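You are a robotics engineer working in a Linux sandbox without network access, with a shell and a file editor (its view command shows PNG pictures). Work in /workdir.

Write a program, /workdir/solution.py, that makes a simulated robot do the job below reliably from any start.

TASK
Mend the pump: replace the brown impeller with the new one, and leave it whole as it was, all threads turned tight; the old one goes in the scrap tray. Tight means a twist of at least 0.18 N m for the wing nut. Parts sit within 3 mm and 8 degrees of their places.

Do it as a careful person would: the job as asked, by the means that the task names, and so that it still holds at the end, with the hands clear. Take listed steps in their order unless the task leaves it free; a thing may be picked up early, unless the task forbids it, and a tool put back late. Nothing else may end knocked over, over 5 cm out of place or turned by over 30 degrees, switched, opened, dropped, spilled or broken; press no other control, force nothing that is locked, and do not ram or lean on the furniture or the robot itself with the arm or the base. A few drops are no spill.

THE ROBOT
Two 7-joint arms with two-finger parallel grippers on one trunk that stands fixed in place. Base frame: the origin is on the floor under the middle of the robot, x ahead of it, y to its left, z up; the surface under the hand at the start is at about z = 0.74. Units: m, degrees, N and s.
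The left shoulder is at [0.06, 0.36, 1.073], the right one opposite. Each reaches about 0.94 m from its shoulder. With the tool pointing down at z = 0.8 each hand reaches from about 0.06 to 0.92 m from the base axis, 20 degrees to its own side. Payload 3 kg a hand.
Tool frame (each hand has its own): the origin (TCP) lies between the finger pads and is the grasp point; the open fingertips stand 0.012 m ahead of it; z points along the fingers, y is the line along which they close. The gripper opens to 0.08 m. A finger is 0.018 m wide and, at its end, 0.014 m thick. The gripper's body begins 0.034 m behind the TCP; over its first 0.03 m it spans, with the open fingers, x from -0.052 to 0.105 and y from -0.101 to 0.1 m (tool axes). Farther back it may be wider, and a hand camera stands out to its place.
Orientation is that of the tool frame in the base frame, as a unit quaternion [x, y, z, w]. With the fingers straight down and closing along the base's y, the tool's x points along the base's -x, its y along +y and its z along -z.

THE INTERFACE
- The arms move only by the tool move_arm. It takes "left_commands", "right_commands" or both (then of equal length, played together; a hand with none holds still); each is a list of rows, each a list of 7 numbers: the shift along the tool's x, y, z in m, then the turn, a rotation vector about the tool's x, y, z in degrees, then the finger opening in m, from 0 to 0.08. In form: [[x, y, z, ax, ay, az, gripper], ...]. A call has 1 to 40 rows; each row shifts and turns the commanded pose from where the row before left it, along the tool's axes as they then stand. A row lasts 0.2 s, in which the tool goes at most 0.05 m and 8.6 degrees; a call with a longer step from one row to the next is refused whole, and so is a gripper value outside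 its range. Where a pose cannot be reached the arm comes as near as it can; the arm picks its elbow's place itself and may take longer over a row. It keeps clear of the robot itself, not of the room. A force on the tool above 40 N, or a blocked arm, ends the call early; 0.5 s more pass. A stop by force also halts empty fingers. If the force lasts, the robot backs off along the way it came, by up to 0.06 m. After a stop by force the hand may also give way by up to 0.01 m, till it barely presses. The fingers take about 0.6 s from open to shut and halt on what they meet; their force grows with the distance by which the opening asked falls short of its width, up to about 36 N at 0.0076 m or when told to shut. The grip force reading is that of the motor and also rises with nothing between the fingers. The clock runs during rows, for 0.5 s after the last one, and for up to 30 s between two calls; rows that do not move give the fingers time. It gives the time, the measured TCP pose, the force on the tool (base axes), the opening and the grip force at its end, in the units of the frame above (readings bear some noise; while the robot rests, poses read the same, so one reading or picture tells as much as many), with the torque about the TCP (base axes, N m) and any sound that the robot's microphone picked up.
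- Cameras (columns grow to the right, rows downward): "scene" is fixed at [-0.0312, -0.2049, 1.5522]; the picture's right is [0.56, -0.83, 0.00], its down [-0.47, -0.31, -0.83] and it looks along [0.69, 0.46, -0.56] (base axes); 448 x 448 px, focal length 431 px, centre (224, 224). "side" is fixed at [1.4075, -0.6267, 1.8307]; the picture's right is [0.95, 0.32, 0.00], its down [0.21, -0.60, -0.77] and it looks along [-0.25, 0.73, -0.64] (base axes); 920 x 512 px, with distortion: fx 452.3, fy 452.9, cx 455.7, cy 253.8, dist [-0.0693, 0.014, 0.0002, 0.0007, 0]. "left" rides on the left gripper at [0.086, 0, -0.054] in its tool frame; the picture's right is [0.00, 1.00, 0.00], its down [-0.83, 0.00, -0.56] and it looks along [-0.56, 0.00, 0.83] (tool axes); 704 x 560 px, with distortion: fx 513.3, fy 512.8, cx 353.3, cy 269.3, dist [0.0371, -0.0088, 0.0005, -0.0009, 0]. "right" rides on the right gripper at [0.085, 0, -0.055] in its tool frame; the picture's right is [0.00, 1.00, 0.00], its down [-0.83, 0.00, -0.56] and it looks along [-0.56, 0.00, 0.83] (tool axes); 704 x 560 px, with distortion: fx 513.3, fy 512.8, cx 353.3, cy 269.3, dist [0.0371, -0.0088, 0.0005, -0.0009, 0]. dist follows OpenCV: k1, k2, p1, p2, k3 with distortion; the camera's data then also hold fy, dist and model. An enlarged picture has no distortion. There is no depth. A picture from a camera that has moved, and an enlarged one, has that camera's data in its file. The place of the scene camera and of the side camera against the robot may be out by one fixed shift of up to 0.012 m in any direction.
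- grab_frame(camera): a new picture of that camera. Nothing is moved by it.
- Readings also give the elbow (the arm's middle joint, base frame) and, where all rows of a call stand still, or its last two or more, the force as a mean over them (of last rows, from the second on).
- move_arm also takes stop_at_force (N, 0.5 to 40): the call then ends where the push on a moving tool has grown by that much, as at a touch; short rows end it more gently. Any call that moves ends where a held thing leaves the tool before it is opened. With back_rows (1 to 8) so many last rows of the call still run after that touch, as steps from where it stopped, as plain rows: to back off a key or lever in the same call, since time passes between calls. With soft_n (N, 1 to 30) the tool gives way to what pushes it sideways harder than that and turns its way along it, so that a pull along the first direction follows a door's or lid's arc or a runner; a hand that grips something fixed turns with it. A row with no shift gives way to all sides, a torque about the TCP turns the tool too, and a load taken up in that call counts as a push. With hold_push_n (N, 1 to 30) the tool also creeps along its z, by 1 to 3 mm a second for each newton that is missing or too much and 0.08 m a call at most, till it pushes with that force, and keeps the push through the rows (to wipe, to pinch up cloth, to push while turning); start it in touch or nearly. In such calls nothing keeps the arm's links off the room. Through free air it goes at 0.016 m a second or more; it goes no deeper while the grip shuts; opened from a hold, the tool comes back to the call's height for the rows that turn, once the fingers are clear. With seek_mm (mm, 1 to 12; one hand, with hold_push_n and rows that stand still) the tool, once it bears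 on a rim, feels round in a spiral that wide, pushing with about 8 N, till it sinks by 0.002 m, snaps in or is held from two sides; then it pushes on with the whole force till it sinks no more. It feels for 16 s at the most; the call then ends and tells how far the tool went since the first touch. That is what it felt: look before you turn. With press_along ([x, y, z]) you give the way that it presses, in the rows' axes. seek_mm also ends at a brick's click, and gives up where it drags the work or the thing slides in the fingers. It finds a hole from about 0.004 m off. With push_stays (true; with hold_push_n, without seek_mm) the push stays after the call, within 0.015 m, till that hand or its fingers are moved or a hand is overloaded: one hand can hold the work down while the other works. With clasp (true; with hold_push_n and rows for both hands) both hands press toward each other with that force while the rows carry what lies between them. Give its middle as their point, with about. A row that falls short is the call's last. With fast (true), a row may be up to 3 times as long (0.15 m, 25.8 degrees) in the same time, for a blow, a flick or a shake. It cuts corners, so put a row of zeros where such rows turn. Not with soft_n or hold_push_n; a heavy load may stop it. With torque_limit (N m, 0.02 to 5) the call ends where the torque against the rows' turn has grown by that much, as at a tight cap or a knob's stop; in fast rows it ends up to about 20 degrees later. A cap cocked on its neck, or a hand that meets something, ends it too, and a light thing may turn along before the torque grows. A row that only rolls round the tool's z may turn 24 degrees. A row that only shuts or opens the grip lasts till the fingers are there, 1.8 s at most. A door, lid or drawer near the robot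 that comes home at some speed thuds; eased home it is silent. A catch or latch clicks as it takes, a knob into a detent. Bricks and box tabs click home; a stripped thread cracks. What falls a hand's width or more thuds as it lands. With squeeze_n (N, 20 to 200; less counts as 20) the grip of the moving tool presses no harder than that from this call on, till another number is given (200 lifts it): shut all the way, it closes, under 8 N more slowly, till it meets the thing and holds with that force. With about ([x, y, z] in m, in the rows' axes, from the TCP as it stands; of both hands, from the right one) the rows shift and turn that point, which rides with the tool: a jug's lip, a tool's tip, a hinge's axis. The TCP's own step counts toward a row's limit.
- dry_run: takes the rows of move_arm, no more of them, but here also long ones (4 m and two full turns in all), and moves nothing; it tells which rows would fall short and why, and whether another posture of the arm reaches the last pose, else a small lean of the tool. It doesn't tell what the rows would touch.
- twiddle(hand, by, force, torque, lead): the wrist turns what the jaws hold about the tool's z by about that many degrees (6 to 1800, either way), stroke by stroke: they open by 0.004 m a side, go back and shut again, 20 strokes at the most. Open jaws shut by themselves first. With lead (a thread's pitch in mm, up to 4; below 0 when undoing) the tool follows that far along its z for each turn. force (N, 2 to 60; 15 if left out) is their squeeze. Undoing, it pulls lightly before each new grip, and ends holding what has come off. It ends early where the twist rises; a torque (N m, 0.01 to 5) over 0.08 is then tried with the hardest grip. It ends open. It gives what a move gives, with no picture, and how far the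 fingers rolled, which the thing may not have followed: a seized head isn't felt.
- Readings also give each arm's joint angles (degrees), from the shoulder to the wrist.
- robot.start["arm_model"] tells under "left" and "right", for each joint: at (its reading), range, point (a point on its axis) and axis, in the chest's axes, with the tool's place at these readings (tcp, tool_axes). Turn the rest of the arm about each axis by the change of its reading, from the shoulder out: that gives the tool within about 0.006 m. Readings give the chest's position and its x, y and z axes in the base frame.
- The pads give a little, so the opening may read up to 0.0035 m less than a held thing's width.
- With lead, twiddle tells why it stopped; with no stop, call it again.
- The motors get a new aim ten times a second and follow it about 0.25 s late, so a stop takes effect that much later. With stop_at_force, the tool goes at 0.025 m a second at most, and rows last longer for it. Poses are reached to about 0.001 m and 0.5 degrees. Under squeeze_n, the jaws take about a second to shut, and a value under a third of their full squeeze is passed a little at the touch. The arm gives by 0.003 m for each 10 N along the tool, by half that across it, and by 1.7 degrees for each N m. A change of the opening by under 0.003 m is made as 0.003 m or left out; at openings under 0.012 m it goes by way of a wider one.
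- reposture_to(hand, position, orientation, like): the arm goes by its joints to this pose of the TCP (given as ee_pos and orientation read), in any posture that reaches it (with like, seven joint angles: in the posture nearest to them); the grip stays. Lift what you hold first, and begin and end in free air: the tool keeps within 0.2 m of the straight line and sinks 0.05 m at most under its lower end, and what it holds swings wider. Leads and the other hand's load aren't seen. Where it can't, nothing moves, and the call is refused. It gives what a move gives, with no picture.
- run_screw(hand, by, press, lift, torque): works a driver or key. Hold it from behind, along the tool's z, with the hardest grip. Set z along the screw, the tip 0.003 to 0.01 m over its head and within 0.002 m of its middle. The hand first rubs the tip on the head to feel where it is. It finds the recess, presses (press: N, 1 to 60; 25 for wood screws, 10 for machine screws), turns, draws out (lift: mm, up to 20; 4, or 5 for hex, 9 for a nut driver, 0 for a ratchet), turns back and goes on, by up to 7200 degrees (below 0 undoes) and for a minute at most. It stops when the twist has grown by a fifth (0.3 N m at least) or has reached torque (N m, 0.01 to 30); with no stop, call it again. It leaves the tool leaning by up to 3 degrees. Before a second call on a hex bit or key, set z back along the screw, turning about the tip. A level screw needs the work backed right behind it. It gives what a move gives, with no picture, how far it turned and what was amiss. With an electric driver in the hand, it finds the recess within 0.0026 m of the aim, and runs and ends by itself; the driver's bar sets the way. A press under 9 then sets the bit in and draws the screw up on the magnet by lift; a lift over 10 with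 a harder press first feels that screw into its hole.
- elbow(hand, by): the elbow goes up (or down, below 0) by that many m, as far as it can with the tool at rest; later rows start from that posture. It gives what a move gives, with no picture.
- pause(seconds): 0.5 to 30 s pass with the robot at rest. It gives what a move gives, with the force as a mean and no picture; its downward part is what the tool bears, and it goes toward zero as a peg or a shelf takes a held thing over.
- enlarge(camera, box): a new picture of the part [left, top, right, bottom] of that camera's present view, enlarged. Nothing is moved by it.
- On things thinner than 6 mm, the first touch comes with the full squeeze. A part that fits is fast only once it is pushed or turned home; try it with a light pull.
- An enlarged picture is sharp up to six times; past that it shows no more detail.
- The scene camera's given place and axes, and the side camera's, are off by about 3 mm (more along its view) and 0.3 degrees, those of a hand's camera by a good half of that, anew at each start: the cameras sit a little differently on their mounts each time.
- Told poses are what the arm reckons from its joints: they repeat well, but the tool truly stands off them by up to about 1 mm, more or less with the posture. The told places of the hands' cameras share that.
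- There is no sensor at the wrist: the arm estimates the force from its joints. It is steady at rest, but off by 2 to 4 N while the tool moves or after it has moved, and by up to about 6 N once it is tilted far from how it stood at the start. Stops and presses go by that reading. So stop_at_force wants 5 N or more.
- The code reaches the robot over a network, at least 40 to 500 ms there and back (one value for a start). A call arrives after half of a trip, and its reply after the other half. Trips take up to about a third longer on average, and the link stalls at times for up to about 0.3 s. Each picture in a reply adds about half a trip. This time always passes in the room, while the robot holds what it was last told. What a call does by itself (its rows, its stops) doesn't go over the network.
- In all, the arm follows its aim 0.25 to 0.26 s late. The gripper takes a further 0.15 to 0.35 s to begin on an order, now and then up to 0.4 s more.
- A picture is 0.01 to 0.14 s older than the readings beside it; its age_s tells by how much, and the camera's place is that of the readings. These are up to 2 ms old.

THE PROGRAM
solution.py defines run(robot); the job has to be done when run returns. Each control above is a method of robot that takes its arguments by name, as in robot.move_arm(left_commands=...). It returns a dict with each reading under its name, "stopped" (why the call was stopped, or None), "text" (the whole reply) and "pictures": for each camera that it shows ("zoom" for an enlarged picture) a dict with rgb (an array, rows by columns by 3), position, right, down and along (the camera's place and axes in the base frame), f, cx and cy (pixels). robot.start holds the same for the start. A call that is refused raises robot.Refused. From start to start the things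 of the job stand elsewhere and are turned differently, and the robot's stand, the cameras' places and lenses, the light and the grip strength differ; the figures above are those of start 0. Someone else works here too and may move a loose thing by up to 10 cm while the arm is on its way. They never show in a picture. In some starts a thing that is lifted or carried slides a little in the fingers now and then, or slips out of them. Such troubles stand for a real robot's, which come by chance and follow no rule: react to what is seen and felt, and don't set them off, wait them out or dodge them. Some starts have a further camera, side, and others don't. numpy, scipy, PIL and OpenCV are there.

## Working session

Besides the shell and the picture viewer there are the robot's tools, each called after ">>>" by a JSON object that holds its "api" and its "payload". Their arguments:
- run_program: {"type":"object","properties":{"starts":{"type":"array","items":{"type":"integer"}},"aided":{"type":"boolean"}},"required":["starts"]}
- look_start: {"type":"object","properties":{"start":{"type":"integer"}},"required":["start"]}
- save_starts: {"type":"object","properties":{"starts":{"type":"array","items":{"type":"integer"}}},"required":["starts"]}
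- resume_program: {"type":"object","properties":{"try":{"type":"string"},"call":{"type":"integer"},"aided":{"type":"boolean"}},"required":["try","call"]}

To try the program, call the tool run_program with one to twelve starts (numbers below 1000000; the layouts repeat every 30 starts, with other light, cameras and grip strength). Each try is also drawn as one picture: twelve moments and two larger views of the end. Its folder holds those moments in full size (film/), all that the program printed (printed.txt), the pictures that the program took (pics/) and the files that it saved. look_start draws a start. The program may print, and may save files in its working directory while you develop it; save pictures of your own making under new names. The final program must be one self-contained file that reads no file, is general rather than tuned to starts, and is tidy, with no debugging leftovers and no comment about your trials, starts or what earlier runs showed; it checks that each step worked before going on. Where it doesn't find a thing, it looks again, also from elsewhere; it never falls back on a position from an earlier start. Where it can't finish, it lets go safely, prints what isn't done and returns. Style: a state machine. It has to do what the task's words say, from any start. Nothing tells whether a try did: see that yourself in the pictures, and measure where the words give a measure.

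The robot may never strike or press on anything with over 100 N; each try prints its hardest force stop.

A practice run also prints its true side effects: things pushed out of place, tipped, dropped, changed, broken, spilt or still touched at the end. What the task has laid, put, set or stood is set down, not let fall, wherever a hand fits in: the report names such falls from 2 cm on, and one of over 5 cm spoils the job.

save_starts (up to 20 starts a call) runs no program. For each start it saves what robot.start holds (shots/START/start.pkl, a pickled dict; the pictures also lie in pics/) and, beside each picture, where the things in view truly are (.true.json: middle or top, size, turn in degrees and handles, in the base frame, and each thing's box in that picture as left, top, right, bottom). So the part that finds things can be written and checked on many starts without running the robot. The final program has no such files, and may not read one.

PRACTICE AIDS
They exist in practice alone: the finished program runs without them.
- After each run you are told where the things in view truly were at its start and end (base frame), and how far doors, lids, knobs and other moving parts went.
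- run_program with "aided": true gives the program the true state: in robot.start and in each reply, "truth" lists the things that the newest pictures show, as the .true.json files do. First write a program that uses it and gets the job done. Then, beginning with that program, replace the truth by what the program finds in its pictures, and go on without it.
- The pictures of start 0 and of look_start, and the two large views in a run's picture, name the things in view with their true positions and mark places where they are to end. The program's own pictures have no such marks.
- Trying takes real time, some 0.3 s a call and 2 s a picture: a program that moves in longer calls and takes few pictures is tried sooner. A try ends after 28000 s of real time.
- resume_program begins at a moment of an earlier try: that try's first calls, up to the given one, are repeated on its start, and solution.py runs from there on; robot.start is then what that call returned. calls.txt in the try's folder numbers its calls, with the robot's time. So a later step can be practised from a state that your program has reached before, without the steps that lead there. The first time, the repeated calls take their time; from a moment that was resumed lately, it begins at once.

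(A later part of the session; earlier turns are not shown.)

```bash
cd /workdir && cat src/0*.py src/a_geom.py src/b_parts.py
```

```text
import copy
from functools import cached_property

import cv2
import numpy as np
from scipy.spatial.transform import Rotation

MM = 0.001
PIXEL_MIDDLE = 0.5     # a pixel's middle in the coordinates of the cameras' data
CLEAR_STEP = 0.010     # a change of tone per pixel that counts as an edge
EDGE_DOUBT = 2.0       # doubt in an edge point, as a multiple of the matching blur


# ---------------------------------------------------------------- poses

def unit(v):
    return v / np.maximum(np.linalg.norm(v, axis=-1, keepdims=True), 1e-12)


def turn(axis, degrees):
    return Rotation.from_euler(axis, degrees, degrees=True).as_matrix()


def pose(position=(0, 0, 0), rotation=np.eye(3)):
    frame = np.eye(4)
    frame[:3, :3], frame[:3, 3] = rotation, position
    return frame


def upright(x, y, z, yaw=0.0):
    return pose((x, y, z), turn('z', yaw))


def carry(frame, points):
    return np.asarray(points) @ frame[:3, :3].T + frame[:3, 3]


def inverse(frame):
    return pose(-frame[:3, 3] @ frame[:3, :3], frame[:3, :3].T)


def raised(frame, height):
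    return pose((0, 0, height)) @ frame


def nudged(frame, step):
    """The frame shifted by step[:3] and turned about its own origin by step[3:]."""
    return pose(frame[:3, 3] + step[:3], Rotation.from_rotvec(step[3:]).as_matrix() @ frame[:3, :3])


def gap(frame, other):
    """The step that takes `other` to `frame`."""
    twist = Rotation.from_matrix(frame[:3, :3] @ other[:3, :3].T).as_rotvec()
    return np.r_[frame[:3, 3] - other[:3, 3], twist]


def distance(frame, other):
    return float(np.linalg.norm(frame[:3, 3] - other[:3, 3]))


def heading(frame):
    return float(np.degrees(np.arctan2(frame[1, 0] - frame[0, 1], frame[0, 0] + frame[1, 1])))


def lean(frame):
    return float(np.degrees(np.arccos(np.clip(frame[2, 2], -1, 1))))


def wrap(degrees, period=360.0):
    return (degrees + period / 2) % period - period / 2


def spread(shift, height, tilt, yaw):
    """Standard deviations of a pose: mm across, mm up, degrees of tilt and of yaw."""
    return np.r_[np.array([shift, shift, height]) * MM, np.radians([tilt, tilt, yaw])]


# ---------------------------------------------------------------- shapes

def circle(radius, z, count=32):
    angles = np.arange(count) * 2 * np.pi / count
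    return np.c_[radius * np.cos(angles), radius * np.sin(angles), np.full(count, float(z))]


def box(x0, x1, y0, y1):
    return [(x0, y0), (x1, y0), (x1, y1), (x0, y1)]


class Shape:
    """A part as the camera sees it: points on its edges and the convex bodies that hide them.

    Sizes are given in mm, outlines counter-clockwise.
    """

    def __init__(self, spacing):
        self.spacing = spacing * MM
        self.rows = np.zeros((0, 13))
        self.bodies = []

    def add_edges(self, starts, ends, normals_a, normals_b):
        starts, ends, normals_a, normals_b = (
            v.reshape(-1, 3) for v in np.broadcast_arrays(starts, ends, normals_a, normals_b))
        lengths = np.linalg.norm(ends - starts, axis=1) / self.spacing
        counts = np.maximum(1, np.floor(lengths + 0.37)).astype(int)
        of = np.repeat(np.arange(len(counts)), counts)
        share = (np.concatenate([np.arange(n) for n in counts]) + 0.5) / counts[of]
        points = starts[of] + share[:, None] * (ends - starts)[of]
        rows = np.c_[points, unit(ends - starts)[of], normals_a[of], normals_b[of], (lengths / counts)[of]]
        self.rows = np.vstack([self.rows, rows])

    def loft(self, rings, frame=np.eye(4), edges=True, opaque=True):
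        rings = carry(frame, np.asarray(rings, float) * MM)
        onward = np.roll(rings, -1, axis=1)
        around, along = onward - rings, np.diff(rings + onward, axis=0)
        sides = unit(np.cross(around[:-1] + around[1:], along))
        axis = unit(np.cross(rings[0], onward[0]).sum(0))
        cap = np.broadcast_to(axis, (1,) + rings.shape[1:])
        faces = np.concatenate([-cap, sides, cap])
        if edges:
            self.add_edges(rings, onward, faces[:-1], faces[1:])
            self.add_edges(rings[:-1], rings[1:], np.roll(sides, 1, axis=1), sides)
        if opaque:
            for k, normals in enumerate(sides):
                self.bodies.append((rings[k:k + 2].reshape(-1, 3), np.vstack([normals, axis, -axis])))
        return self

    def join(self, other, frame):
        turned = other.rows[:, 3:12].reshape(-1, 3) @ frame[:3, :3].T
        rows = np.c_[carry(frame, other.rows[:, :3]), turned.reshape(-1, 9), other.rows[:, 12]]
        self.rows = np.vstack([self.rows, rows])
        self.bodies += [(carry(frame, corners), normals @ frame[:3, :3].T) for corners, normals in other.bodies]
        return self

    @property
    def points(self):
        return self.rows[:, :3]

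    @cached_property
    def middle(self):
        return (self.points.min(0) + self.points.max(0)) / 2 * [0, 0, 1]

    @cached_property
    def radius(self):
        return float(np.linalg.norm(self.points - self.middle, axis=1).max())

    def lathe(self, profile, frame=np.eye(4), count=32, **kinds):
        return self.loft([circle(r, z, count) for r, z in profile], frame, **kinds)

    def prism(self, outline, low, high, frame=np.eye(4), **kinds):
        return self.loft([np.c_[outline, np.full(len(outline), z)] for z in (low, high)], frame, **kinds)

    def mark(self, loop, frame=np.eye(4)):
        """A closed line on a face that looks along the frame's z."""
        loop = carry(frame, np.asarray(loop) * MM)
        self.add_edges(loop, np.roll(loop, -1, axis=0), frame[:3, 2], np.zeros(3))
        return self

    def outline(self, eye):
        """Points, tangents and weights of the edges that face `eye` (own frame)."""
        points, a, b = self.rows[:, :3], self.rows[:, 6:9], self.rows[:, 9:12]
        sight = unit(eye - points)
        front_a, front_b = (a * sight).sum(1) > 0, (b * sight).sum(1) > 0
        rim = front_a != front_b
        crease = front_a & front_b & ((a * b).sum(1) < 0.8)
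        rows = self.rows[rim | crease]
        return rows[:, :3], rows[:, 3:6], rows[:, 12] * np.where(rim, 1.0, 0.5)[rim | crease]

    def hides(self, eye, points, grow=-0.2 * MM):
        """Which of the points lie behind or in the part, seen from `eye` (own frame)."""
        hidden = np.zeros(len(points), bool)
        for corners, normals in self.bodies:
            outside = points @ normals.T - (corners @ normals.T).max(0) - grow
            rate = (eye - points) @ normals.T + 1e-15
            cut = -outside / rate
            enter = np.where(rate < 0, cut, 0).max(1)
            leave = np.where(rate > 0, cut, 1).min(1)
            hidden |= np.maximum(enter, 0) < leave
        return hidden


# ---------------------------------------------------------------- the parts of the pump
# The motor's frame has its origin on the shaft's axis at the foot of the base plate, and its y
# towards the single stud. Every other part has its origin in the middle of its underside.

STUDS = [54 * np.array([np.cos(a), np.sin(a), 0]) * MM for a in np.radians([90, 212, 328])]
HOUSING_SEAT, NUT_SEAT, IMPELLER_SEAT = 51.9 * MM, 57 * MM, 53.8 * MM
STUD_TOP = SHAFT_TOP = 69 * MM
THREAD_LENGTH, THREAD_PITCH = 6 * MM, 1 * MM


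def add_flange(shape, low, high):
    half = [(22.25, 24.4), (12.9, 60.2), (9.2, 62.8)]
    ear = np.array(half + [(-x, y) for x, y in half[::-1]])
    ears = [ear @ turn('z', angle)[:2, :2].T for angle in (0, 122, 238)]
    shape.prism(np.vstack(ears), low, high, opaque=False)
    for piece in ears + [np.vstack([ear[[0, -1]] for ear in ears])]:
        shape.prism(piece, low, high, edges=False)


STUD_PROFILE = [(3, 51.85), (3, 67.5), (2.03, 69)]


def motor_shape():
    shape = Shape(2.5).prism(box(-74.9, 74.9, -54.8, 54.8), 0, 5)
    shape.prism(box(-32, 32, -30, 30), 5, 45, edges=False).prism(box(-50, 50, -18, 18), 5, 38, edges=False)
    add_flange(shape, 45.1, 51.85)
    for stud in STUDS:
        shape.lathe(STUD_PROFILE, pose(stud), count=20)
    shape.mark(circle(24.4, 51.85, 48)).mark(circle(27.6, 51.85, 48)).lathe([(7, 51.85), (7, 53.4)])
    return shape.loft([np.c_[box(-r, r, -r, r), [z] * 4] for r, z in ((3, 53.4), (3, 67.3), (2, 68.8))])


def housing_shape():
    shape = Shape(2.5)
    add_flange(shape, 0, 5.1)
    shape.lathe([(28.05, 5.1), (28.05, 30.25), (14, 38.25), (14, 55.7), (15.18, 56.15), (14, 61.35)], count=48)
    shape.mark(circle(10.77, 61.35))
    for stud in STUDS:
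        shape.mark(circle(3.6, 5.1, 16), pose(stud))
    outlet = pose(np.array([8, 0, 18.25]) * MM, turn('x', 90))
    return shape.lathe([(10.05, 25), (10.05, 51.5), (11.3, 52), (10, 57.1)], outlet).mark(circle(6.8, 57.1), outlet)


def nut_shape():
    shape = Shape(0.8).lathe([(7, 0), (5.8, 10)]).mark(circle(3.33, 10))
    wing = [(5, 2), (9.56, 3.55), (11.13, 4.75), (14.68, 17.25), (14.55, 18.65), (13.53, 19.95),
            (11.55, 20.55), (9.74, 20.4), (8.47, 19.4), (4.6, 9.65)]
    for side in (0, 180):
        shape.prism(wing, -1.45, 1.45, pose(rotation=turn('z', side) @ turn('x', 90)))
    return shape


def impeller_shape():
    shape = Shape(1.2).lathe([(8, 0), (8, 25)])
    for side in (0, 90):
        shape.prism(box(-20.95, 20.95, -1.49, 1.49), 0.15, 12.85, upright(0, 0, 0, side))
    return shape


def tray_shape():
    angles = np.radians(np.arange(0, 91, 22.5))
    corner = 45 + 10 * np.c_[np.cos(angles), np.sin(angles)]
    outline = np.vstack([corner @ turn('z', side)[:2, :2].T for side in (0, 90, 180, 270)])
    return Shape(4).prism(outline, 2, 21)


def finger_shape():
    shape = Shape(3).prism(box(-9, 9, 0, 14.5), -7.5, 7.5).prism(box(-5, 5, 0, 14), 7, 12)
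    return shape.loft([np.c_[box(-12, 12, 22, 44), [-34] * 4], np.c_[box(-10, 10, 8, 17), [-6.5] * 4]])


MOTOR, HOUSING, NUT = motor_shape(), housing_shape(), nut_shape()
IMPELLER, TRAY, FINGER = impeller_shape(), tray_shape(), finger_shape()
PUMP = motor_shape().join(HOUSING, pose((0, 0, HOUSING_SEAT)))
STUD = Shape(0.8).lathe(STUD_PROFILE, count=20)cat: 'src/0*.py': No such file or directory
```

```bash
cd /workdir && cat src/c_view.py
```

```text
# ---------------------------------------------------------------- pictures

def camera_pose(picture):
    axes = np.array([picture['right'], picture['down'], picture['along']]).T
    return pose(picture['position'], Rotation.from_matrix(axes).as_matrix())


class Camera:
    """A lens at its told pose, moved by the correction found for its mount."""

    def __init__(self, picture, told, correction):
        self.told, self.camera = told, told @ correction
        self.focal = np.array([picture['f'], picture.get('fy', picture['f'])])
        self.centre = np.array([picture['cx'], picture['cy']]) - PIXEL_MIDDLE
        self.dist = np.array(picture.get('dist', np.zeros(5)), float)
        self.size = np.array(np.shape(picture['rgb'])[1::-1])

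    @property
    def eye(self):
        return self.camera[:3, 3]

    def local(self, points):
        return (np.asarray(points) - self.eye) @ self.camera[:3, :3]

    def project(self, points):
        q = self.local(points)
        x, y = np.clip(np.moveaxis(q[..., :2] / np.maximum(q[..., 2:], 1e-3), -1, 0), -1.5, 1.5)
        k1, k2, p1, p2, k3 = self.dist
        r = x * x + y * y
        gain = 1 + r * (k1 + r * (k2 + r * k3))
        bent = np.stack([x * gain + 2 * p1 * x * y + p2 * (r + 2 * x * x),
                         y * gain + 2 * p2 * x * y + p1 * (r + 2 * y * y)], -1)
        return bent * self.focal + self.centre

    def on_level(self, pixels, z):
        """Where the pixels' rays meet the level z."""
        matrix = np.array([[self.focal[0], 0, self.centre[0]], [0, self.focal[1], self.centre[1]], [0, 0, 1]])
        flat = cv2.undistortPoints(np.asarray(pixels, float).reshape(-1, 1, 2), matrix, self.dist)[:, 0]
        rays = np.c_[flat, np.ones(len(flat))] @ self.camera[:3, :3].T
        return self.eye + rays * ((z - self.eye[2]) / np.minimum(rays[:, 2], -1e-3))[:, None]

    def holds(self, pixels, margin=0):
        return ((pixels >= margin) & (pixels <= self.size - 1 - margin)).all(-1)

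    def silhouette(self, shape, frame, size=None, origin=0, zoom=1):
        mask = np.zeros((self.size if size is None else size)[::-1], np.uint8)
        corners = carry(frame, np.vstack([corners for corners, _ in shape.bodies]))
        if self.local(corners)[:, 2].max() > 0.02:
            pixels = np.round((self.project(corners) - origin) * zoom * 8).astype(np.int32)
            for body in np.split(pixels, np.cumsum([len(corners) for corners, _ in shape.bodies])[:-1]):
                cv2.fillConvexPoly(mask, cv2.convexHull(body), 1, shift=3)
        return mask


def chroma(rgb):
    """Log ratios of red and of blue to green."""
    level = np.log(cv2.GaussianBlur(np.asarray(rgb, np.float32), (0, 0), 1) + 4)
    return level[..., [0, 2]] - level[..., [1]]


def board_tint(rgb):
    """The chroma of the green board in this picture, or None if it shows too little of it."""
    ratios = chroma(rgb)
    green = (ratios[..., 0] < -0.1) & (ratios[..., 1] < -0.05) & (ratios[..., 1] > -0.6)
    return np.median(ratios[green], axis=0) if green.mean() > 0.1 else None


class View(Camera):
    """A picture of a hand camera, with the hand's pose and the fingers that stand in it."""

    def __init__(self, picture, correction, hand, blockers, tint):
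        super().__init__(picture, camera_pose(picture), correction)
        self.rgb, self.hand, self.blockers, self.tint = np.asarray(picture['rgb']), hand, blockers, tint
        self.tone = cv2.GaussianBlur(np.sqrt(self.rgb.astype(np.float32) / 255 + 0.02), (0, 0), 0.9)

    def from_hand(self):
        """The same picture with the hand's frame as the world."""
        view, back = copy.copy(self), inverse(self.hand)
        view.told, view.camera, view.hand = back @ self.told, back @ self.camera, np.eye(4)
        view.blockers = [(shape, back @ frame, grow) for shape, frame, grow in self.blockers]
        return view

    @cached_property
    def colours(self):
        """Masks of the colours, judged against the board's green so that a cast doesn't matter."""
        red, blue = np.moveaxis(chroma(self.rgb) - self.tint, -1, 0)
        green = (abs(red) < 0.12) & (abs(blue) < 0.11)
        return {'green': green,
                'pale': (blue > 0.09) & (red < 0.6) & ~green,
                'brass': (blue < -0.33) & (red < 0.85),
                'brown': (red > 0.25) & (red < 0.85) & (blue < 0.2),
                'red': (red > 0.7) & (blue > -0.15)}

    def covered(self, others=(), margin=3):
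        """The pixels taken up by the fingers and by `others`."""
        mask = np.zeros(self.size[::-1], np.uint8)
        for shape, frame, _ in [*self.blockers, *others]:
            mask |= self.silhouette(shape, frame)
        return cv2.dilate(mask, np.ones((2 * margin + 1,) * 2, np.uint8)) > 0

    def sample(self, image, points):
        """The image's values at the points, and which of them the picture holds."""
        pixels = self.project(points)
        inside = self.holds(pixels, 1) & (self.local(points)[..., 2] > 0.02)
        columns, rows = np.moveaxis(np.clip(np.round(pixels), 0, self.size - 1).astype(int), -1, 0)
        return image[rows, columns], inside

    def hidden(self, points, others=()):
        """Which points lie behind the fingers or behind the (shape, pose, margin) of `others`."""
        covered = np.zeros(len(points), bool)
        for shape, frame, grow in [*self.blockers, *others]:
            back = inverse(frame)
            covered |= shape.hides(carry(back, self.eye), carry(back, points), grow)
        return covered

    def edges_of(self, shape, frame, others=()):
        """The edge points of a part that this picture can show, in the part's frame."""
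        eye = carry(inverse(frame), self.eye)
        points, tangents, weights = shape.outline(eye)
        placed = carry(frame, points)
        keep = self.holds(self.project(placed), 3) & (self.local(placed)[:, 2] > 0.02)
        keep[keep] = ~shape.hides(eye, points[keep])
        keep[keep] = ~self.hidden(placed[keep], others)
        return points[keep], tangents[keep], weights[keep]

    def normals(self, points, tangents):
        """Unit normals in the picture of edges in space, and how broadside they are seen."""
        run = self.project(points + tangents * MM) - self.project(points)
        broadside = np.linalg.norm(run, axis=1) * self.local(points)[:, 2] / (self.focal[0] * MM)
        return unit(run[:, ::-1] * [-1, 1]), np.minimum(broadside, 1)

    def steps_near(self, pixels, normals, reach, count=4):
        """The offsets and strengths of the clearest colour steps along each normal."""
        stride = max(1.0, reach / 24)
        offsets = np.arange(-np.ceil(reach / stride) - 2, np.ceil(reach / stride) + 3) * stride
        line = pixels[:, None] + normals[:, None] * offsets[:, None]
        profile = 0
        for aside in (-1.5, 0, 1.5):
            at = (line + aside * (normals[:, ::-1] * [-1, 1])[:, None]).astype(np.float32)
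            profile = profile + cv2.remap(self.tone, at[..., 0], at[..., 1], cv2.INTER_LINEAR,
                                          borderMode=cv2.BORDER_REPLICATE)
        slope = np.linalg.norm(profile[:, 2:] - profile[:, :-2], axis=2) / (6 * stride)
        before, here, after = slope[:, :-2], slope[:, 1:-1], slope[:, 2:]
        peaks = np.where((here > before) & (here >= after), here, 0)
        place = offsets[2:-2] + stride * 0.5 * (before - after) / np.minimum(before + after - 2 * here, -1e-9)
        best = np.argsort(-peaks, axis=1)[:, :count]
        strength = np.take_along_axis(peaks, best, 1) ** 2
        return np.take_along_axis(place, best, 1), strength / (strength + CLEAR_STEP ** 2)


class Guess:
    """A part's pose under adjustment, tied to `prior` with the standard deviations `sigma`."""

    def __init__(self, shape, frame, sigma, prior=None):
        self.shape, self.pose, self.sigma = shape, frame.copy(), sigma
        self.prior = (frame if prior is None else prior).copy()
        self.score = self.support = self.overlap = 0.0


class Match:
    """The edge points of one part in one picture, with the colour steps found near them."""

    def __init__(self, view, guess, others, reach):
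        self.view, self.guess = view, guess
        self.points, tangents, self.weights = view.edges_of(guess.shape, guess.pose, others)
        if len(self.points):
            placed = carry(guess.pose, self.points)
            self.pixels = view.project(placed)
            self.normals, broadside = view.normals(placed, tangents @ guess.pose[:3, :3].T)
            self.weights = self.weights * broadside
            self.scale = view.focal[0] / np.median(view.local(placed)[:, 2])
            self.offsets, self.strengths = view.steps_near(self.pixels, self.normals, max(4, reach * self.scale))

    def misses(self, blur):
        """For each point: how far its edge lies from it (m), and how sure that edge is."""
        moved = ((self.view.project(carry(self.guess.pose, self.points)) - self.pixels) * self.normals).sum(1)
        errors = (self.offsets - moved[:, None]) / self.scale
        blur = max(blur, 0.8 / self.scale)
        likely = self.strengths * np.exp(-0.5 * np.minimum((errors / blur) ** 2, 60))
        total = likely.sum(1) + 1e-12
        return (likely * errors).sum(1) / total, likely.max(1), blur

    def slopes(self):
        """How the points move along their normals with a step of the part, and of the camera."""
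        placed = carry(self.guess.pose, self.points)
        q = self.view.local(placed)
        across = np.c_[self.normals, -(self.normals * q[:, :2]).sum(1) / q[:, 2]]
        across *= (self.view.focal[0] / self.scale / q[:, 2])[:, None]
        push = across @ self.view.camera[:3, :3].T
        return (np.c_[push, np.cross(placed - self.guess.pose[:3, 3], push)],
                -np.c_[across, np.cross(q, across)])


def fit(guesses, views, reaches=(4, 2, 1, 0.6), others=(), mount=None):
    """Moves the guesses till their edges lie on those in the pictures.

    `reaches` are the search widths in mm, round by round. With `mount`, a Guess of the camera's
    correction, that is adjusted too. Each guess gets the share of its edges found (score) and
    their amount (support).
    """
    unknowns = list(guesses) + ([mount] if mount else [])
    matches = []
    for reach in reaches:
        matches = []
        for view in views:
            for guess in guesses:
                around = [(g.shape, g.pose, -0.2 * MM) for g in guesses if g is not guess]
                matches.append(Match(view, guess, around + list(others), reach * MM))
        matches = [m for m in matches if len(m.points)]
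        for blur in np.array([0.5, 0.4, 0.3, 0.25]) * reach * MM:
            weight = np.concatenate([1 / g.sigma ** 2 for g in unknowns])
            matrix = np.diag(weight)
            pull = weight * np.concatenate([gap(g.prior, g.pose) for g in unknowns])
            for match in matches:
                errors, likely, width = match.misses(blur)
                slopes = np.zeros((len(errors), len(weight)))
                first = 6 * guesses.index(match.guess)
                slopes[:, first:first + 6], of_camera = match.slopes()
                if mount:
                    slopes[:, -6:] = of_camera
                trust = match.weights * likely / (likely + 0.15) / (EDGE_DOUBT * width) ** 2
                matrix += slopes.T @ (slopes * trust[:, None])
                pull += slopes.T @ (errors * trust)
            for guess, step in zip(unknowns, np.linalg.solve(matrix, pull).reshape(-1, 6)):
                guess.pose = nudged(guess.pose, step)
            if mount:
                for view in views:
                    view.camera = view.told @ mount.pose
    for guess in guesses:
        own = [m for m in matches if m.guess is guess]
        guess.support = float(sum(m.weights @ m.misses(0.3 * MM)[1] for m in own))
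        guess.score = guess.support / max(sum(m.weights.sum() for m in own), 1.0)


def overlaps(view, shape, evidence, frames, slack):
    """Slides each pose sideways, by `slack` at most, to where its silhouette best covers the evidence.

    The poses lie close together. Returns (overlap, pose) pairs; an overlap of 1 is a perfect one.
    """
    middle = carry(frames[0], shape.middle)
    scale = view.focal[0] / max(view.local(middle)[2], 0.03)
    zoom = min(1.0, 30 / (shape.radius * scale))
    half, play = int(1.6 * shape.radius * scale * zoom) + 3, int(slack * scale * zoom)
    centre = view.project(middle)
    origin = centre - (half + play) / zoom
    warp = np.array([[zoom, 0, -zoom * origin[0]], [0, zoom, -zoom * origin[1]]])
    window = cv2.warpAffine(cv2.blur(evidence, (int(1 / zoom) | 1,) * 2), warp, (2 * (half + play) + 1,) * 2)
    found = []
    for frame in frames:
        inside = view.silhouette(shape, frame, np.full(2, 2 * half + 1), centre - half / zoom, zoom)
        ring = cv2.dilate(inside, np.ones((9, 9), np.uint8)) - inside
        template = (inside / max(inside.sum(), 1) - ring / max(ring.sum(), 1)).astype(np.float32)
        _, best, _, at = cv2.minMaxLoc(cv2.matchTemplate(window, template, cv2.TM_CCORR))
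        before, after = view.on_level([centre, centre + (np.array(at) - play) / zoom], middle[2])
        found.append((best, pose(after - before) @ frame))
    return found


def evidence_of(view, colour, others):
    """Plus one half where the picture has the colour, minus where not, 0 where known things cover it."""
    return np.where(view.covered(others, 0), 0, view.colours[colour] - 0.5).astype(np.float32)


def overlap_of(view, guess, colour, others):
    return overlaps(view, guess.shape, evidence_of(view, colour, others), [guess.pose], 0)[0][0]


def locate(view, shape, colour, groups, slack, sigma, others=(), tries=3):
    """The best Guess for a part, starting from groups of rough poses; None if nothing is like it."""
    evidence = evidence_of(view, colour, others)
    rough = [pair for frames in groups for pair in overlaps(view, shape, evidence, frames, slack)]
    rough.sort(key=lambda pair: -pair[0])
    reaches = (8, 5, 3, 2, 1) if shape.radius > 0.05 else (3, 2, 1, 0.6)
    guesses = []
    for overlap, frame in rough[:tries]:
        if overlap > 0.15:
            guess = Guess(shape, frame, sigma)
            fit([guess], [view], reaches, others)
            guess.overlap = overlaps(view, shape, evidence, [guess.pose], 0)[0][0]
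            guesses.append(guess)
    return max(guesses, key=lambda guess: guess.score + 0.5 * guess.overlap, default=None)
```

```bash
cd /workdir && cat src/d_arm.py src/e_bench.py
```

```text
# ---------------------------------------------------------------- the arms
# Poses of a hand have z up the fingers, y along their closing and the camera on the side of -x:
# a hand that points straight down has an upright pose.

TOOL_AXES = pose(rotation=np.diag([-1.0, 1.0, -1.0]))
WRIST_BACK, WRIST_ASIDE, ARM_SPAN = 0.2071, 0.088, 0.7194
ROLL_RANGE = 148       # degrees that the wrist may roll to either side of its middle
ROW_SHIFT, ROW_TURN, ROW_ROLL = 0.045, 8.0, 23.0
GUARD_FORCE = 12


class Trouble(Exception):
    """A step didn't work; the state that raised it may be tried again."""


class Arm:
    """Queues rows for one arm and keeps track of the pose that it was last told."""

    def __init__(self, robot, side):
        self.robot, self.side, self.reading = robot, side, robot.start
        model = robot.start['arm_model'][side]
        self.shoulder = np.add(robot.start['chest position'], model['point'][0])
        self.middle_roll = float(np.mean(model['range'][6]))
        self.lens = robot.start['pictures'][side]
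        self.mount = inverse(self.pose) @ camera_pose(self.lens)
        self.correction, self.calibrated, self.tint = np.eye(4), False, np.array([-0.26, -0.27])
        self.aim, self.opening, self.queue = self.pose, min(self.width, 0.08), []
        self.load = None

    @property
    def pose(self):
        rotation = Rotation.from_quat(self.reading[self.side + '_orientation']).as_matrix()
        return pose(self.reading[self.side + '_ee_pos'], rotation) @ TOOL_AXES

    @property
    def width(self):
        return self.reading[self.side + '_width']

    @property
    def force(self):
        return np.array(self.reading[self.side + '_contact_force'])

    @property
    def torque(self):
        return self.reading[self.side + '_wrist_torque'][2]

    def middle_yaw(self, position):
        """The hand's yaw at this place with the wrist in the middle of its range."""
        ahead, aside = np.subtract(position[:2], self.shoulder[:2])
        return float(np.degrees(np.arctan2(aside, ahead))) + self.middle_roll

    def roll_of(self, hand):
        return wrap(heading(hand) - self.middle_yaw(hand[:3, 3]))

    def spare_reach(self, hand):
        back = carry(inverse(hand), self.shoulder) - (0, 0, WRIST_BACK)
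        return ARM_SPAN - float(np.hypot(np.hypot(back[0], back[1]) - WRIST_ASIDE, back[2]))

    def reaches(self, hand, spare=0.012):
        return self.spare_reach(hand) >= spare and abs(self.roll_of(hand)) <= ROLL_RANGE

    def within_reach(self, hand):
        """The pose, drawn towards the shoulder as far as it has to be."""
        inward = np.r_[unit(self.shoulder[:2] - hand[:2, 3]), 0] * 0.005
        while self.spare_reach(hand) < 0.015:
            hand = pose(inward) @ hand
        return hand

    def row(self, hand):
        step = gap(TOOL_AXES @ inverse(self.aim) @ hand @ TOOL_AXES, np.eye(4))
        self.queue.append([*np.round(step[:3], 7).tolist(), *np.round(np.degrees(step[3:]), 5).tolist(),
                           float(self.opening)])
        self.aim = hand

    def line(self, goal, pace=ROW_SHIFT):
        start, step = self.aim, gap(goal, self.aim)
        rows = max(np.linalg.norm(step[:3]) / pace, np.degrees(np.linalg.norm(step[3:])) / ROW_TURN)
        count = int(np.ceil(rows - 1e-4))
        for index in range(count):
            self.row(nudged(start, step * (index + 1) / count))
        return self

    def roll(self, degrees, rise=0.0, pace=ROW_ROLL):
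        count = max(1, int(np.ceil(abs(degrees) / pace)))
        for _ in range(count):
            self.row(self.aim @ upright(0, 0, rise / count, degrees / count))
        return self

    def swing(self, pivot, degrees, rise=0.0, pace=ROW_TURN):
        """Turns about the vertical through `pivot`."""
        count = max(1, int(np.ceil(abs(degrees) / pace)))
        for _ in range(count):
            self.row(pose(pivot) @ upright(0, 0, rise / count, degrees / count) @ pose(-pivot) @ self.aim)
        return self

    def move(self, goal, pace=ROW_SHIFT):
        """A straight line on which the wrist turns the way that its range allows."""
        yaw, goal_yaw = (self.middle_yaw(hand[:3, 3]) + self.roll_of(hand) for hand in (self.aim, goal))
        on_the_way = min(90.0, ROW_TURN * distance(goal, self.aim) / pace)
        extra = goal_yaw - yaw - np.clip(goal_yaw - yaw, -on_the_way, on_the_way)
        if abs(extra) > ROW_TURN:
            self.line(nudged(self.aim, gap(goal @ upright(0, 0, 0, -extra), self.aim) / 2), pace).roll(extra)
        return self.line(goal, pace)

    def rise(self, height, pace=ROW_SHIFT):
        return self.line(self.aim @ pose((0, 0, height)), pace)

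    def jaws(self, opening):
        self.opening = opening
        return self.rest(1)

    def rest(self, count=3):
        for _ in range(count):
            self.row(self.aim)
        return self

    def run(self, **limits):
        """Plays the queued rows. True if nothing stopped them."""
        rows, self.queue = self.queue, []
        for first in range(0, len(rows), 40):
            self.reading = self.robot.move_arm(**{self.side + '_commands': rows[first:first + 40]}, **limits)
            if self.reading['stopped']:
                note('stop', self.side, self.reading['stopped'][:110], self.force, where(self.pose))  # dev
                self.aim = self.pose
                if self.load:
                    self.rest(2)
                    rows, self.queue = self.queue, []
                    self.reading = self.robot.move_arm(**{self.side + '_commands': rows})
                self.check_load()
                return False
        self.check_load()
        return True

    def check_load(self):
        if self.load and not self.load.fits_jaws(self.width):
            part, self.load = self.load, None
            part.place, part.pose = 'lost', self.pose @ part.grip
            raise Trouble(f'the {part.name} slipped out of the fingers')

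    def arrive(self, goal):
        """Plays the queued rows through free air and makes sure that they ended at the goal."""
        for _ in range(3):
            if not self.rest().run():
                raise Trouble(f'the {self.side} arm was stopped on its way')
            miss = gap(goal, self.pose)
            if np.linalg.norm(miss[:3]) < 0.004 and np.linalg.norm(miss[3:]) < np.radians(2):
                return
            note('short', self.side, miss.round(4), where(goal))  # dev
            self.aim = self.pose
            self.move(goal)
        self.aim, self.queue = self.pose, []
        raise Trouble(f'the {self.side} arm cannot get to its place')

    def go(self, goal, pace=ROW_SHIFT):
        self.move(goal, pace).arrive(goal)

    def travel(self, goal, height):
        """Goes to the goal by way of the level `height`."""
        if np.linalg.norm((goal - self.aim)[:2, 3]) > 0.012:
            if self.aim[2, 3] < height:
                self.line(raised(self.aim, height - self.aim[2, 3])).rest(1)
            self.move(raised(goal, max(0.0, height - goal[2, 3]))).rest(1)
        self.go(goal)

    def settle(self, goal):
        """Takes out what the joints' friction leaves of the way to the goal."""
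        for _ in range(3):
            miss = gap(goal, self.pose)
            if np.linalg.norm(miss[:2]) < 0.3 * MM and abs(miss[2]) < 0.5 * MM and abs(miss[3:]).max() < 0.008:
                break
            miss[3:] *= abs(miss[3:]) > 0.006
            self.line(nudged(self.aim, miss)).rest(2).run()
        note('settle', (gap(goal, self.pose)[:3] * 1000).round(1), np.degrees(gap(goal, self.pose)[3:]).round(1))  # dev

    def lower(self, depth, pace=0.005, guard=GUARD_FORCE):
        """Goes gently down the fingers' line. Returns how far it fell short of the depth."""
        start = self.pose
        self.rise(-depth, pace).rest(2).run(stop_at_force=guard)
        return depth + (inverse(start) @ self.pose)[2, 3]

    def look(self, at=None, radius=0.0):
        """A picture of the hand's camera, enlarged round the point `at` if there is one."""
        if at is None:
            picture = self.robot.grab_frame(camera=self.side)['pictures'][self.side]
            tint = board_tint(picture['rgb'])
            self.tint = self.tint if tint is None else tint
        else:
            camera = Camera(self.lens, self.pose @ self.mount, self.correction)
            share = np.clip(radius * camera.focal[0] / camera.local(at)[2] * 2 / camera.size[1], 1 / 6, 1)
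            half = camera.size * share / 2
            middle = np.clip(camera.project(at), half, camera.size - half)
            corners = np.round(np.r_[middle - half, middle + half]).astype(int).tolist()
            picture = self.robot.enlarge(camera=self.side, box=corners)['pictures']['zoom']
        hand = camera_pose(picture) @ inverse(self.mount)
        margin = (0.8 if self.calibrated else 3) * MM
        fingers = [(FINGER, hand @ upright(0, 0, 0, side) @ pose((0, self.width / 2, 0)) @ TOOL_AXES, margin)
                   for side in (0, 180)]
        return View(picture, self.correction, hand, fingers, self.tint)


# ---------------------------------------------------------------- what lies on the bench

BOARD_Z, TABLE_Z, TRAY_FLOOR = 0.75, 0.74, 4 * MM
CELL = 0.005
GRID = np.stack(np.meshgrid(np.arange(0.3, 1.0, CELL), np.arange(-0.6, 0.8, CELL), [BOARD_Z], indexing='ij'), -1)[:, :, 0]


# How the small parts may lie other than upright, and the turns about their own axis that look different then.
ATTITUDES = {
    IMPELLER: ([pose((0, 0, -4 * MM), turn('y', 20))], (0, 22, 45, 68)),
    NUT: ([pose((0, 10 * MM, 6.8 * MM), turn('x', 105.5))], (0,)),
}


class Part:
    """A loose thing: its looks, where it is, and how it is gripped.

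    `place` is 'pump', 'bench', 'hand', 'tray' or 'lost'; `grip` is its pose in the hand.
    """

    def __init__(self, name, shape, colour, period, grip_height=0.0, grip_yaws=(), opening=0.0, width=0.0):
        self.name, self.shape, self.colour, self.period = name, shape, colour, period
        self.grip_height, self.grip_yaws, self.opening, self.width = grip_height, grip_yaws, opening, width
        self.pose, self.place, self.grip = None, 'lost', None
        self.attitudes, self.spins = ATTITUDES.get(shape, ((), ()))

    def fits_jaws(self, width):
        return 0.45 * self.width < width < self.width + 0.004

    @property
    def middle(self):
        return carry(self.pose, self.shape.middle)

    @property
    def is_small(self):
        return self.shape.radius < 0.03

    def turned(self, frame, step):
        """The pose at all yaws that look different."""
        return [frame @ upright(0, 0, 0, yaw) for yaw in np.arange(0, self.period, step)]


def make_nut(number):
    return Part(f'wing nut {number}', NUT, 'brass', 180, 25 * MM, (0, 180), 0.014, 0.0026)


def make_impeller(name, colour):
    return Part(name, IMPELLER, colour, 90, 26.5 * MM, (45, 135, 225, 315, 15, 75, 105, 165, 195, 255, 285, 345),
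                0.034, 0.015)


def make_housing():
    return Part('housing', HOUSING, 'pale', 360, 54 * MM, (90, 210, 330, 30, 150, 270), 0.048, 0.028)


class Bench:
    """The parts, and a map of where the board was last seen bare."""

    def __init__(self):
        self.motor = Part('motor', MOTOR, 'pale', 360)
        self.tray = Part('scrap tray', TRAY, 'red', 90)
        self.housing = make_housing()
        self.nuts = [make_nut(number) for number in (1, 2, 3)]
        self.old, self.new = make_impeller('brown impeller', 'brown'), make_impeller('new impeller', 'pale')
        self.parts = [self.motor, self.tray, self.housing, self.old, self.new, *self.nuts]
        self.bare = np.zeros(GRID.shape[:2], bool)
        self.board = np.zeros(GRID.shape[:2], bool)

    def seat(self, part):
        """The pose in which the part belongs on the motor."""
        if part in self.nuts:
            return self.motor.pose @ pose(STUDS[self.nuts.index(part)] + (0, 0, NUT_SEAT))
        return self.motor.pose @ pose((0, 0, HOUSING_SEAT if part is self.housing else IMPELLER_SEAT))

    def put_motor(self, frame):
        """Moves the motor in the mind's eye, with all that sits on it."""
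        for part in self.parts:
            if part.place == 'pump':
                part.pose = frame @ inverse(self.motor.pose) @ part.pose
        self.motor.pose = frame

    def others(self, *but):
        """The known parts as things that hide others."""
        return [(part.shape, part.pose, -0.2 * MM) for part in self.parts
                if part.place != 'lost' and part not in but]

    def survey(self, view):
        """Enters into the map what the picture shows of the board."""
        green, inside = view.sample(view.colours['green'], GRID)
        clear = inside & ~view.sample(view.covered(self.others(), 6), GRID)[0]
        clear &= np.linalg.norm(GRID - view.eye, axis=-1) < 2.2 * (view.eye[2] - BOARD_Z)
        self.bare[clear] = green[clear]
        self.board |= cv2.morphologyEx((clear & green).astype(np.uint8), cv2.MORPH_OPEN, np.ones((5, 5))) > 0

    def board_outline(self, margin=0.0):
        """The cells within `margin` of the board."""
        mask = np.zeros(GRID.shape[:2], np.uint8)
        cells = np.argwhere(self.board)[:, ::-1].astype(np.int32)
        if len(cells):
            middle, size, angle = cv2.minAreaRect(cells)
            corners = cv2.boxPoints((middle, tuple(np.maximum(np.add(size, 2 * margin / CELL), 1)), angle))
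            cv2.fillConvexPoly(mask, np.round(corners).astype(np.int32), 1)
        return mask > 0

    def seeds(self, view, part, shape, count, others):
        """The places on and by the board where the picture has most of the part's colour."""
        cells = GRID + shape.middle * 0.7
        mask = view.colours[part.colour] & ~view.covered(others)
        values, inside = view.sample(cv2.blur(mask.astype(np.float32), (5, 5)), cells)
        values = values * inside
        if not part.is_small:
            values = values * self.board_outline(0.01)
        size = 0.4 * shape.radius / CELL
        blob = cv2.GaussianBlur(values, (0, 0), size) - cv2.GaussianBlur(values, (0, 0), 2.5 * size)
        peaks = (blob >= cv2.dilate(blob, np.ones((2 * int(size) + 3,) * 2))) & (blob > 0.08)
        peaks &= self.board_outline(0.1 if part.is_small else 0.01)
        return GRID[peaks][np.argsort(-blob[peaks])[:count]]

    def obstacles(self, *but):
        """Points on the known parts, and on the leaflet that leans back behind the board."""
        back = GRID[self.board_outline()][:, 0].max() + 0.02
        sideways, height = np.mgrid[-0.6:0.8:0.01, 0:0.27:0.01].reshape(2, -1)
        leaflet = np.c_[back + 0.7 * height, sideways, TABLE_Z + height]
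        return np.vstack([leaflet] + [carry(frame, shape.points) for shape, frame, _ in self.others(*but)])

    def room(self, *but):
        """For each cell, the distance to the nearest thing or to the end of the bare board."""
        free = self.bare & self.board_outline()
        for part in self.parts:
            if part.place in ('bench', 'pump') and part not in but:
                cells = (carry(part.pose, part.shape.points)[:, 1::-1] - GRID[0, 0, 1::-1]) / CELL
                free &= cv2.fillConvexPoly(np.zeros(free.shape, np.uint8), cv2.convexHull(np.round(cells).astype(np.int32)), 1) == 0
        return cv2.distanceTransform(free.astype(np.uint8), cv2.DIST_L2, 5) * CELL


def clearance(hand, opening, obstacles):
    """The least distance of the hand from the obstacles and the board, as it comes down its fingers' line."""
    x, y, z = carry(inverse(hand), obstacles).T
    least = np.inf
    for x0, x1, half, bottom in ((-0.105, 0.052, 0.101, 0.034), (-0.012, 0.012, opening / 2 + 0.03, 0.012),
                                 (-0.009, 0.009, opening / 2 + 0.016, -0.012)):
        gaps = np.maximum([np.maximum(x0 - x, x - x1), abs(y) - half, bottom - z], 0)
        least = min(least, np.linalg.norm(gaps, axis=0).min())
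    corners = carry(hand, [(x, y, 0.034) for x in (-0.105, 0.052) for y in (-0.101, 0.101)])
    return float(min(least, corners[:, 2].min() - BOARD_Z))
```

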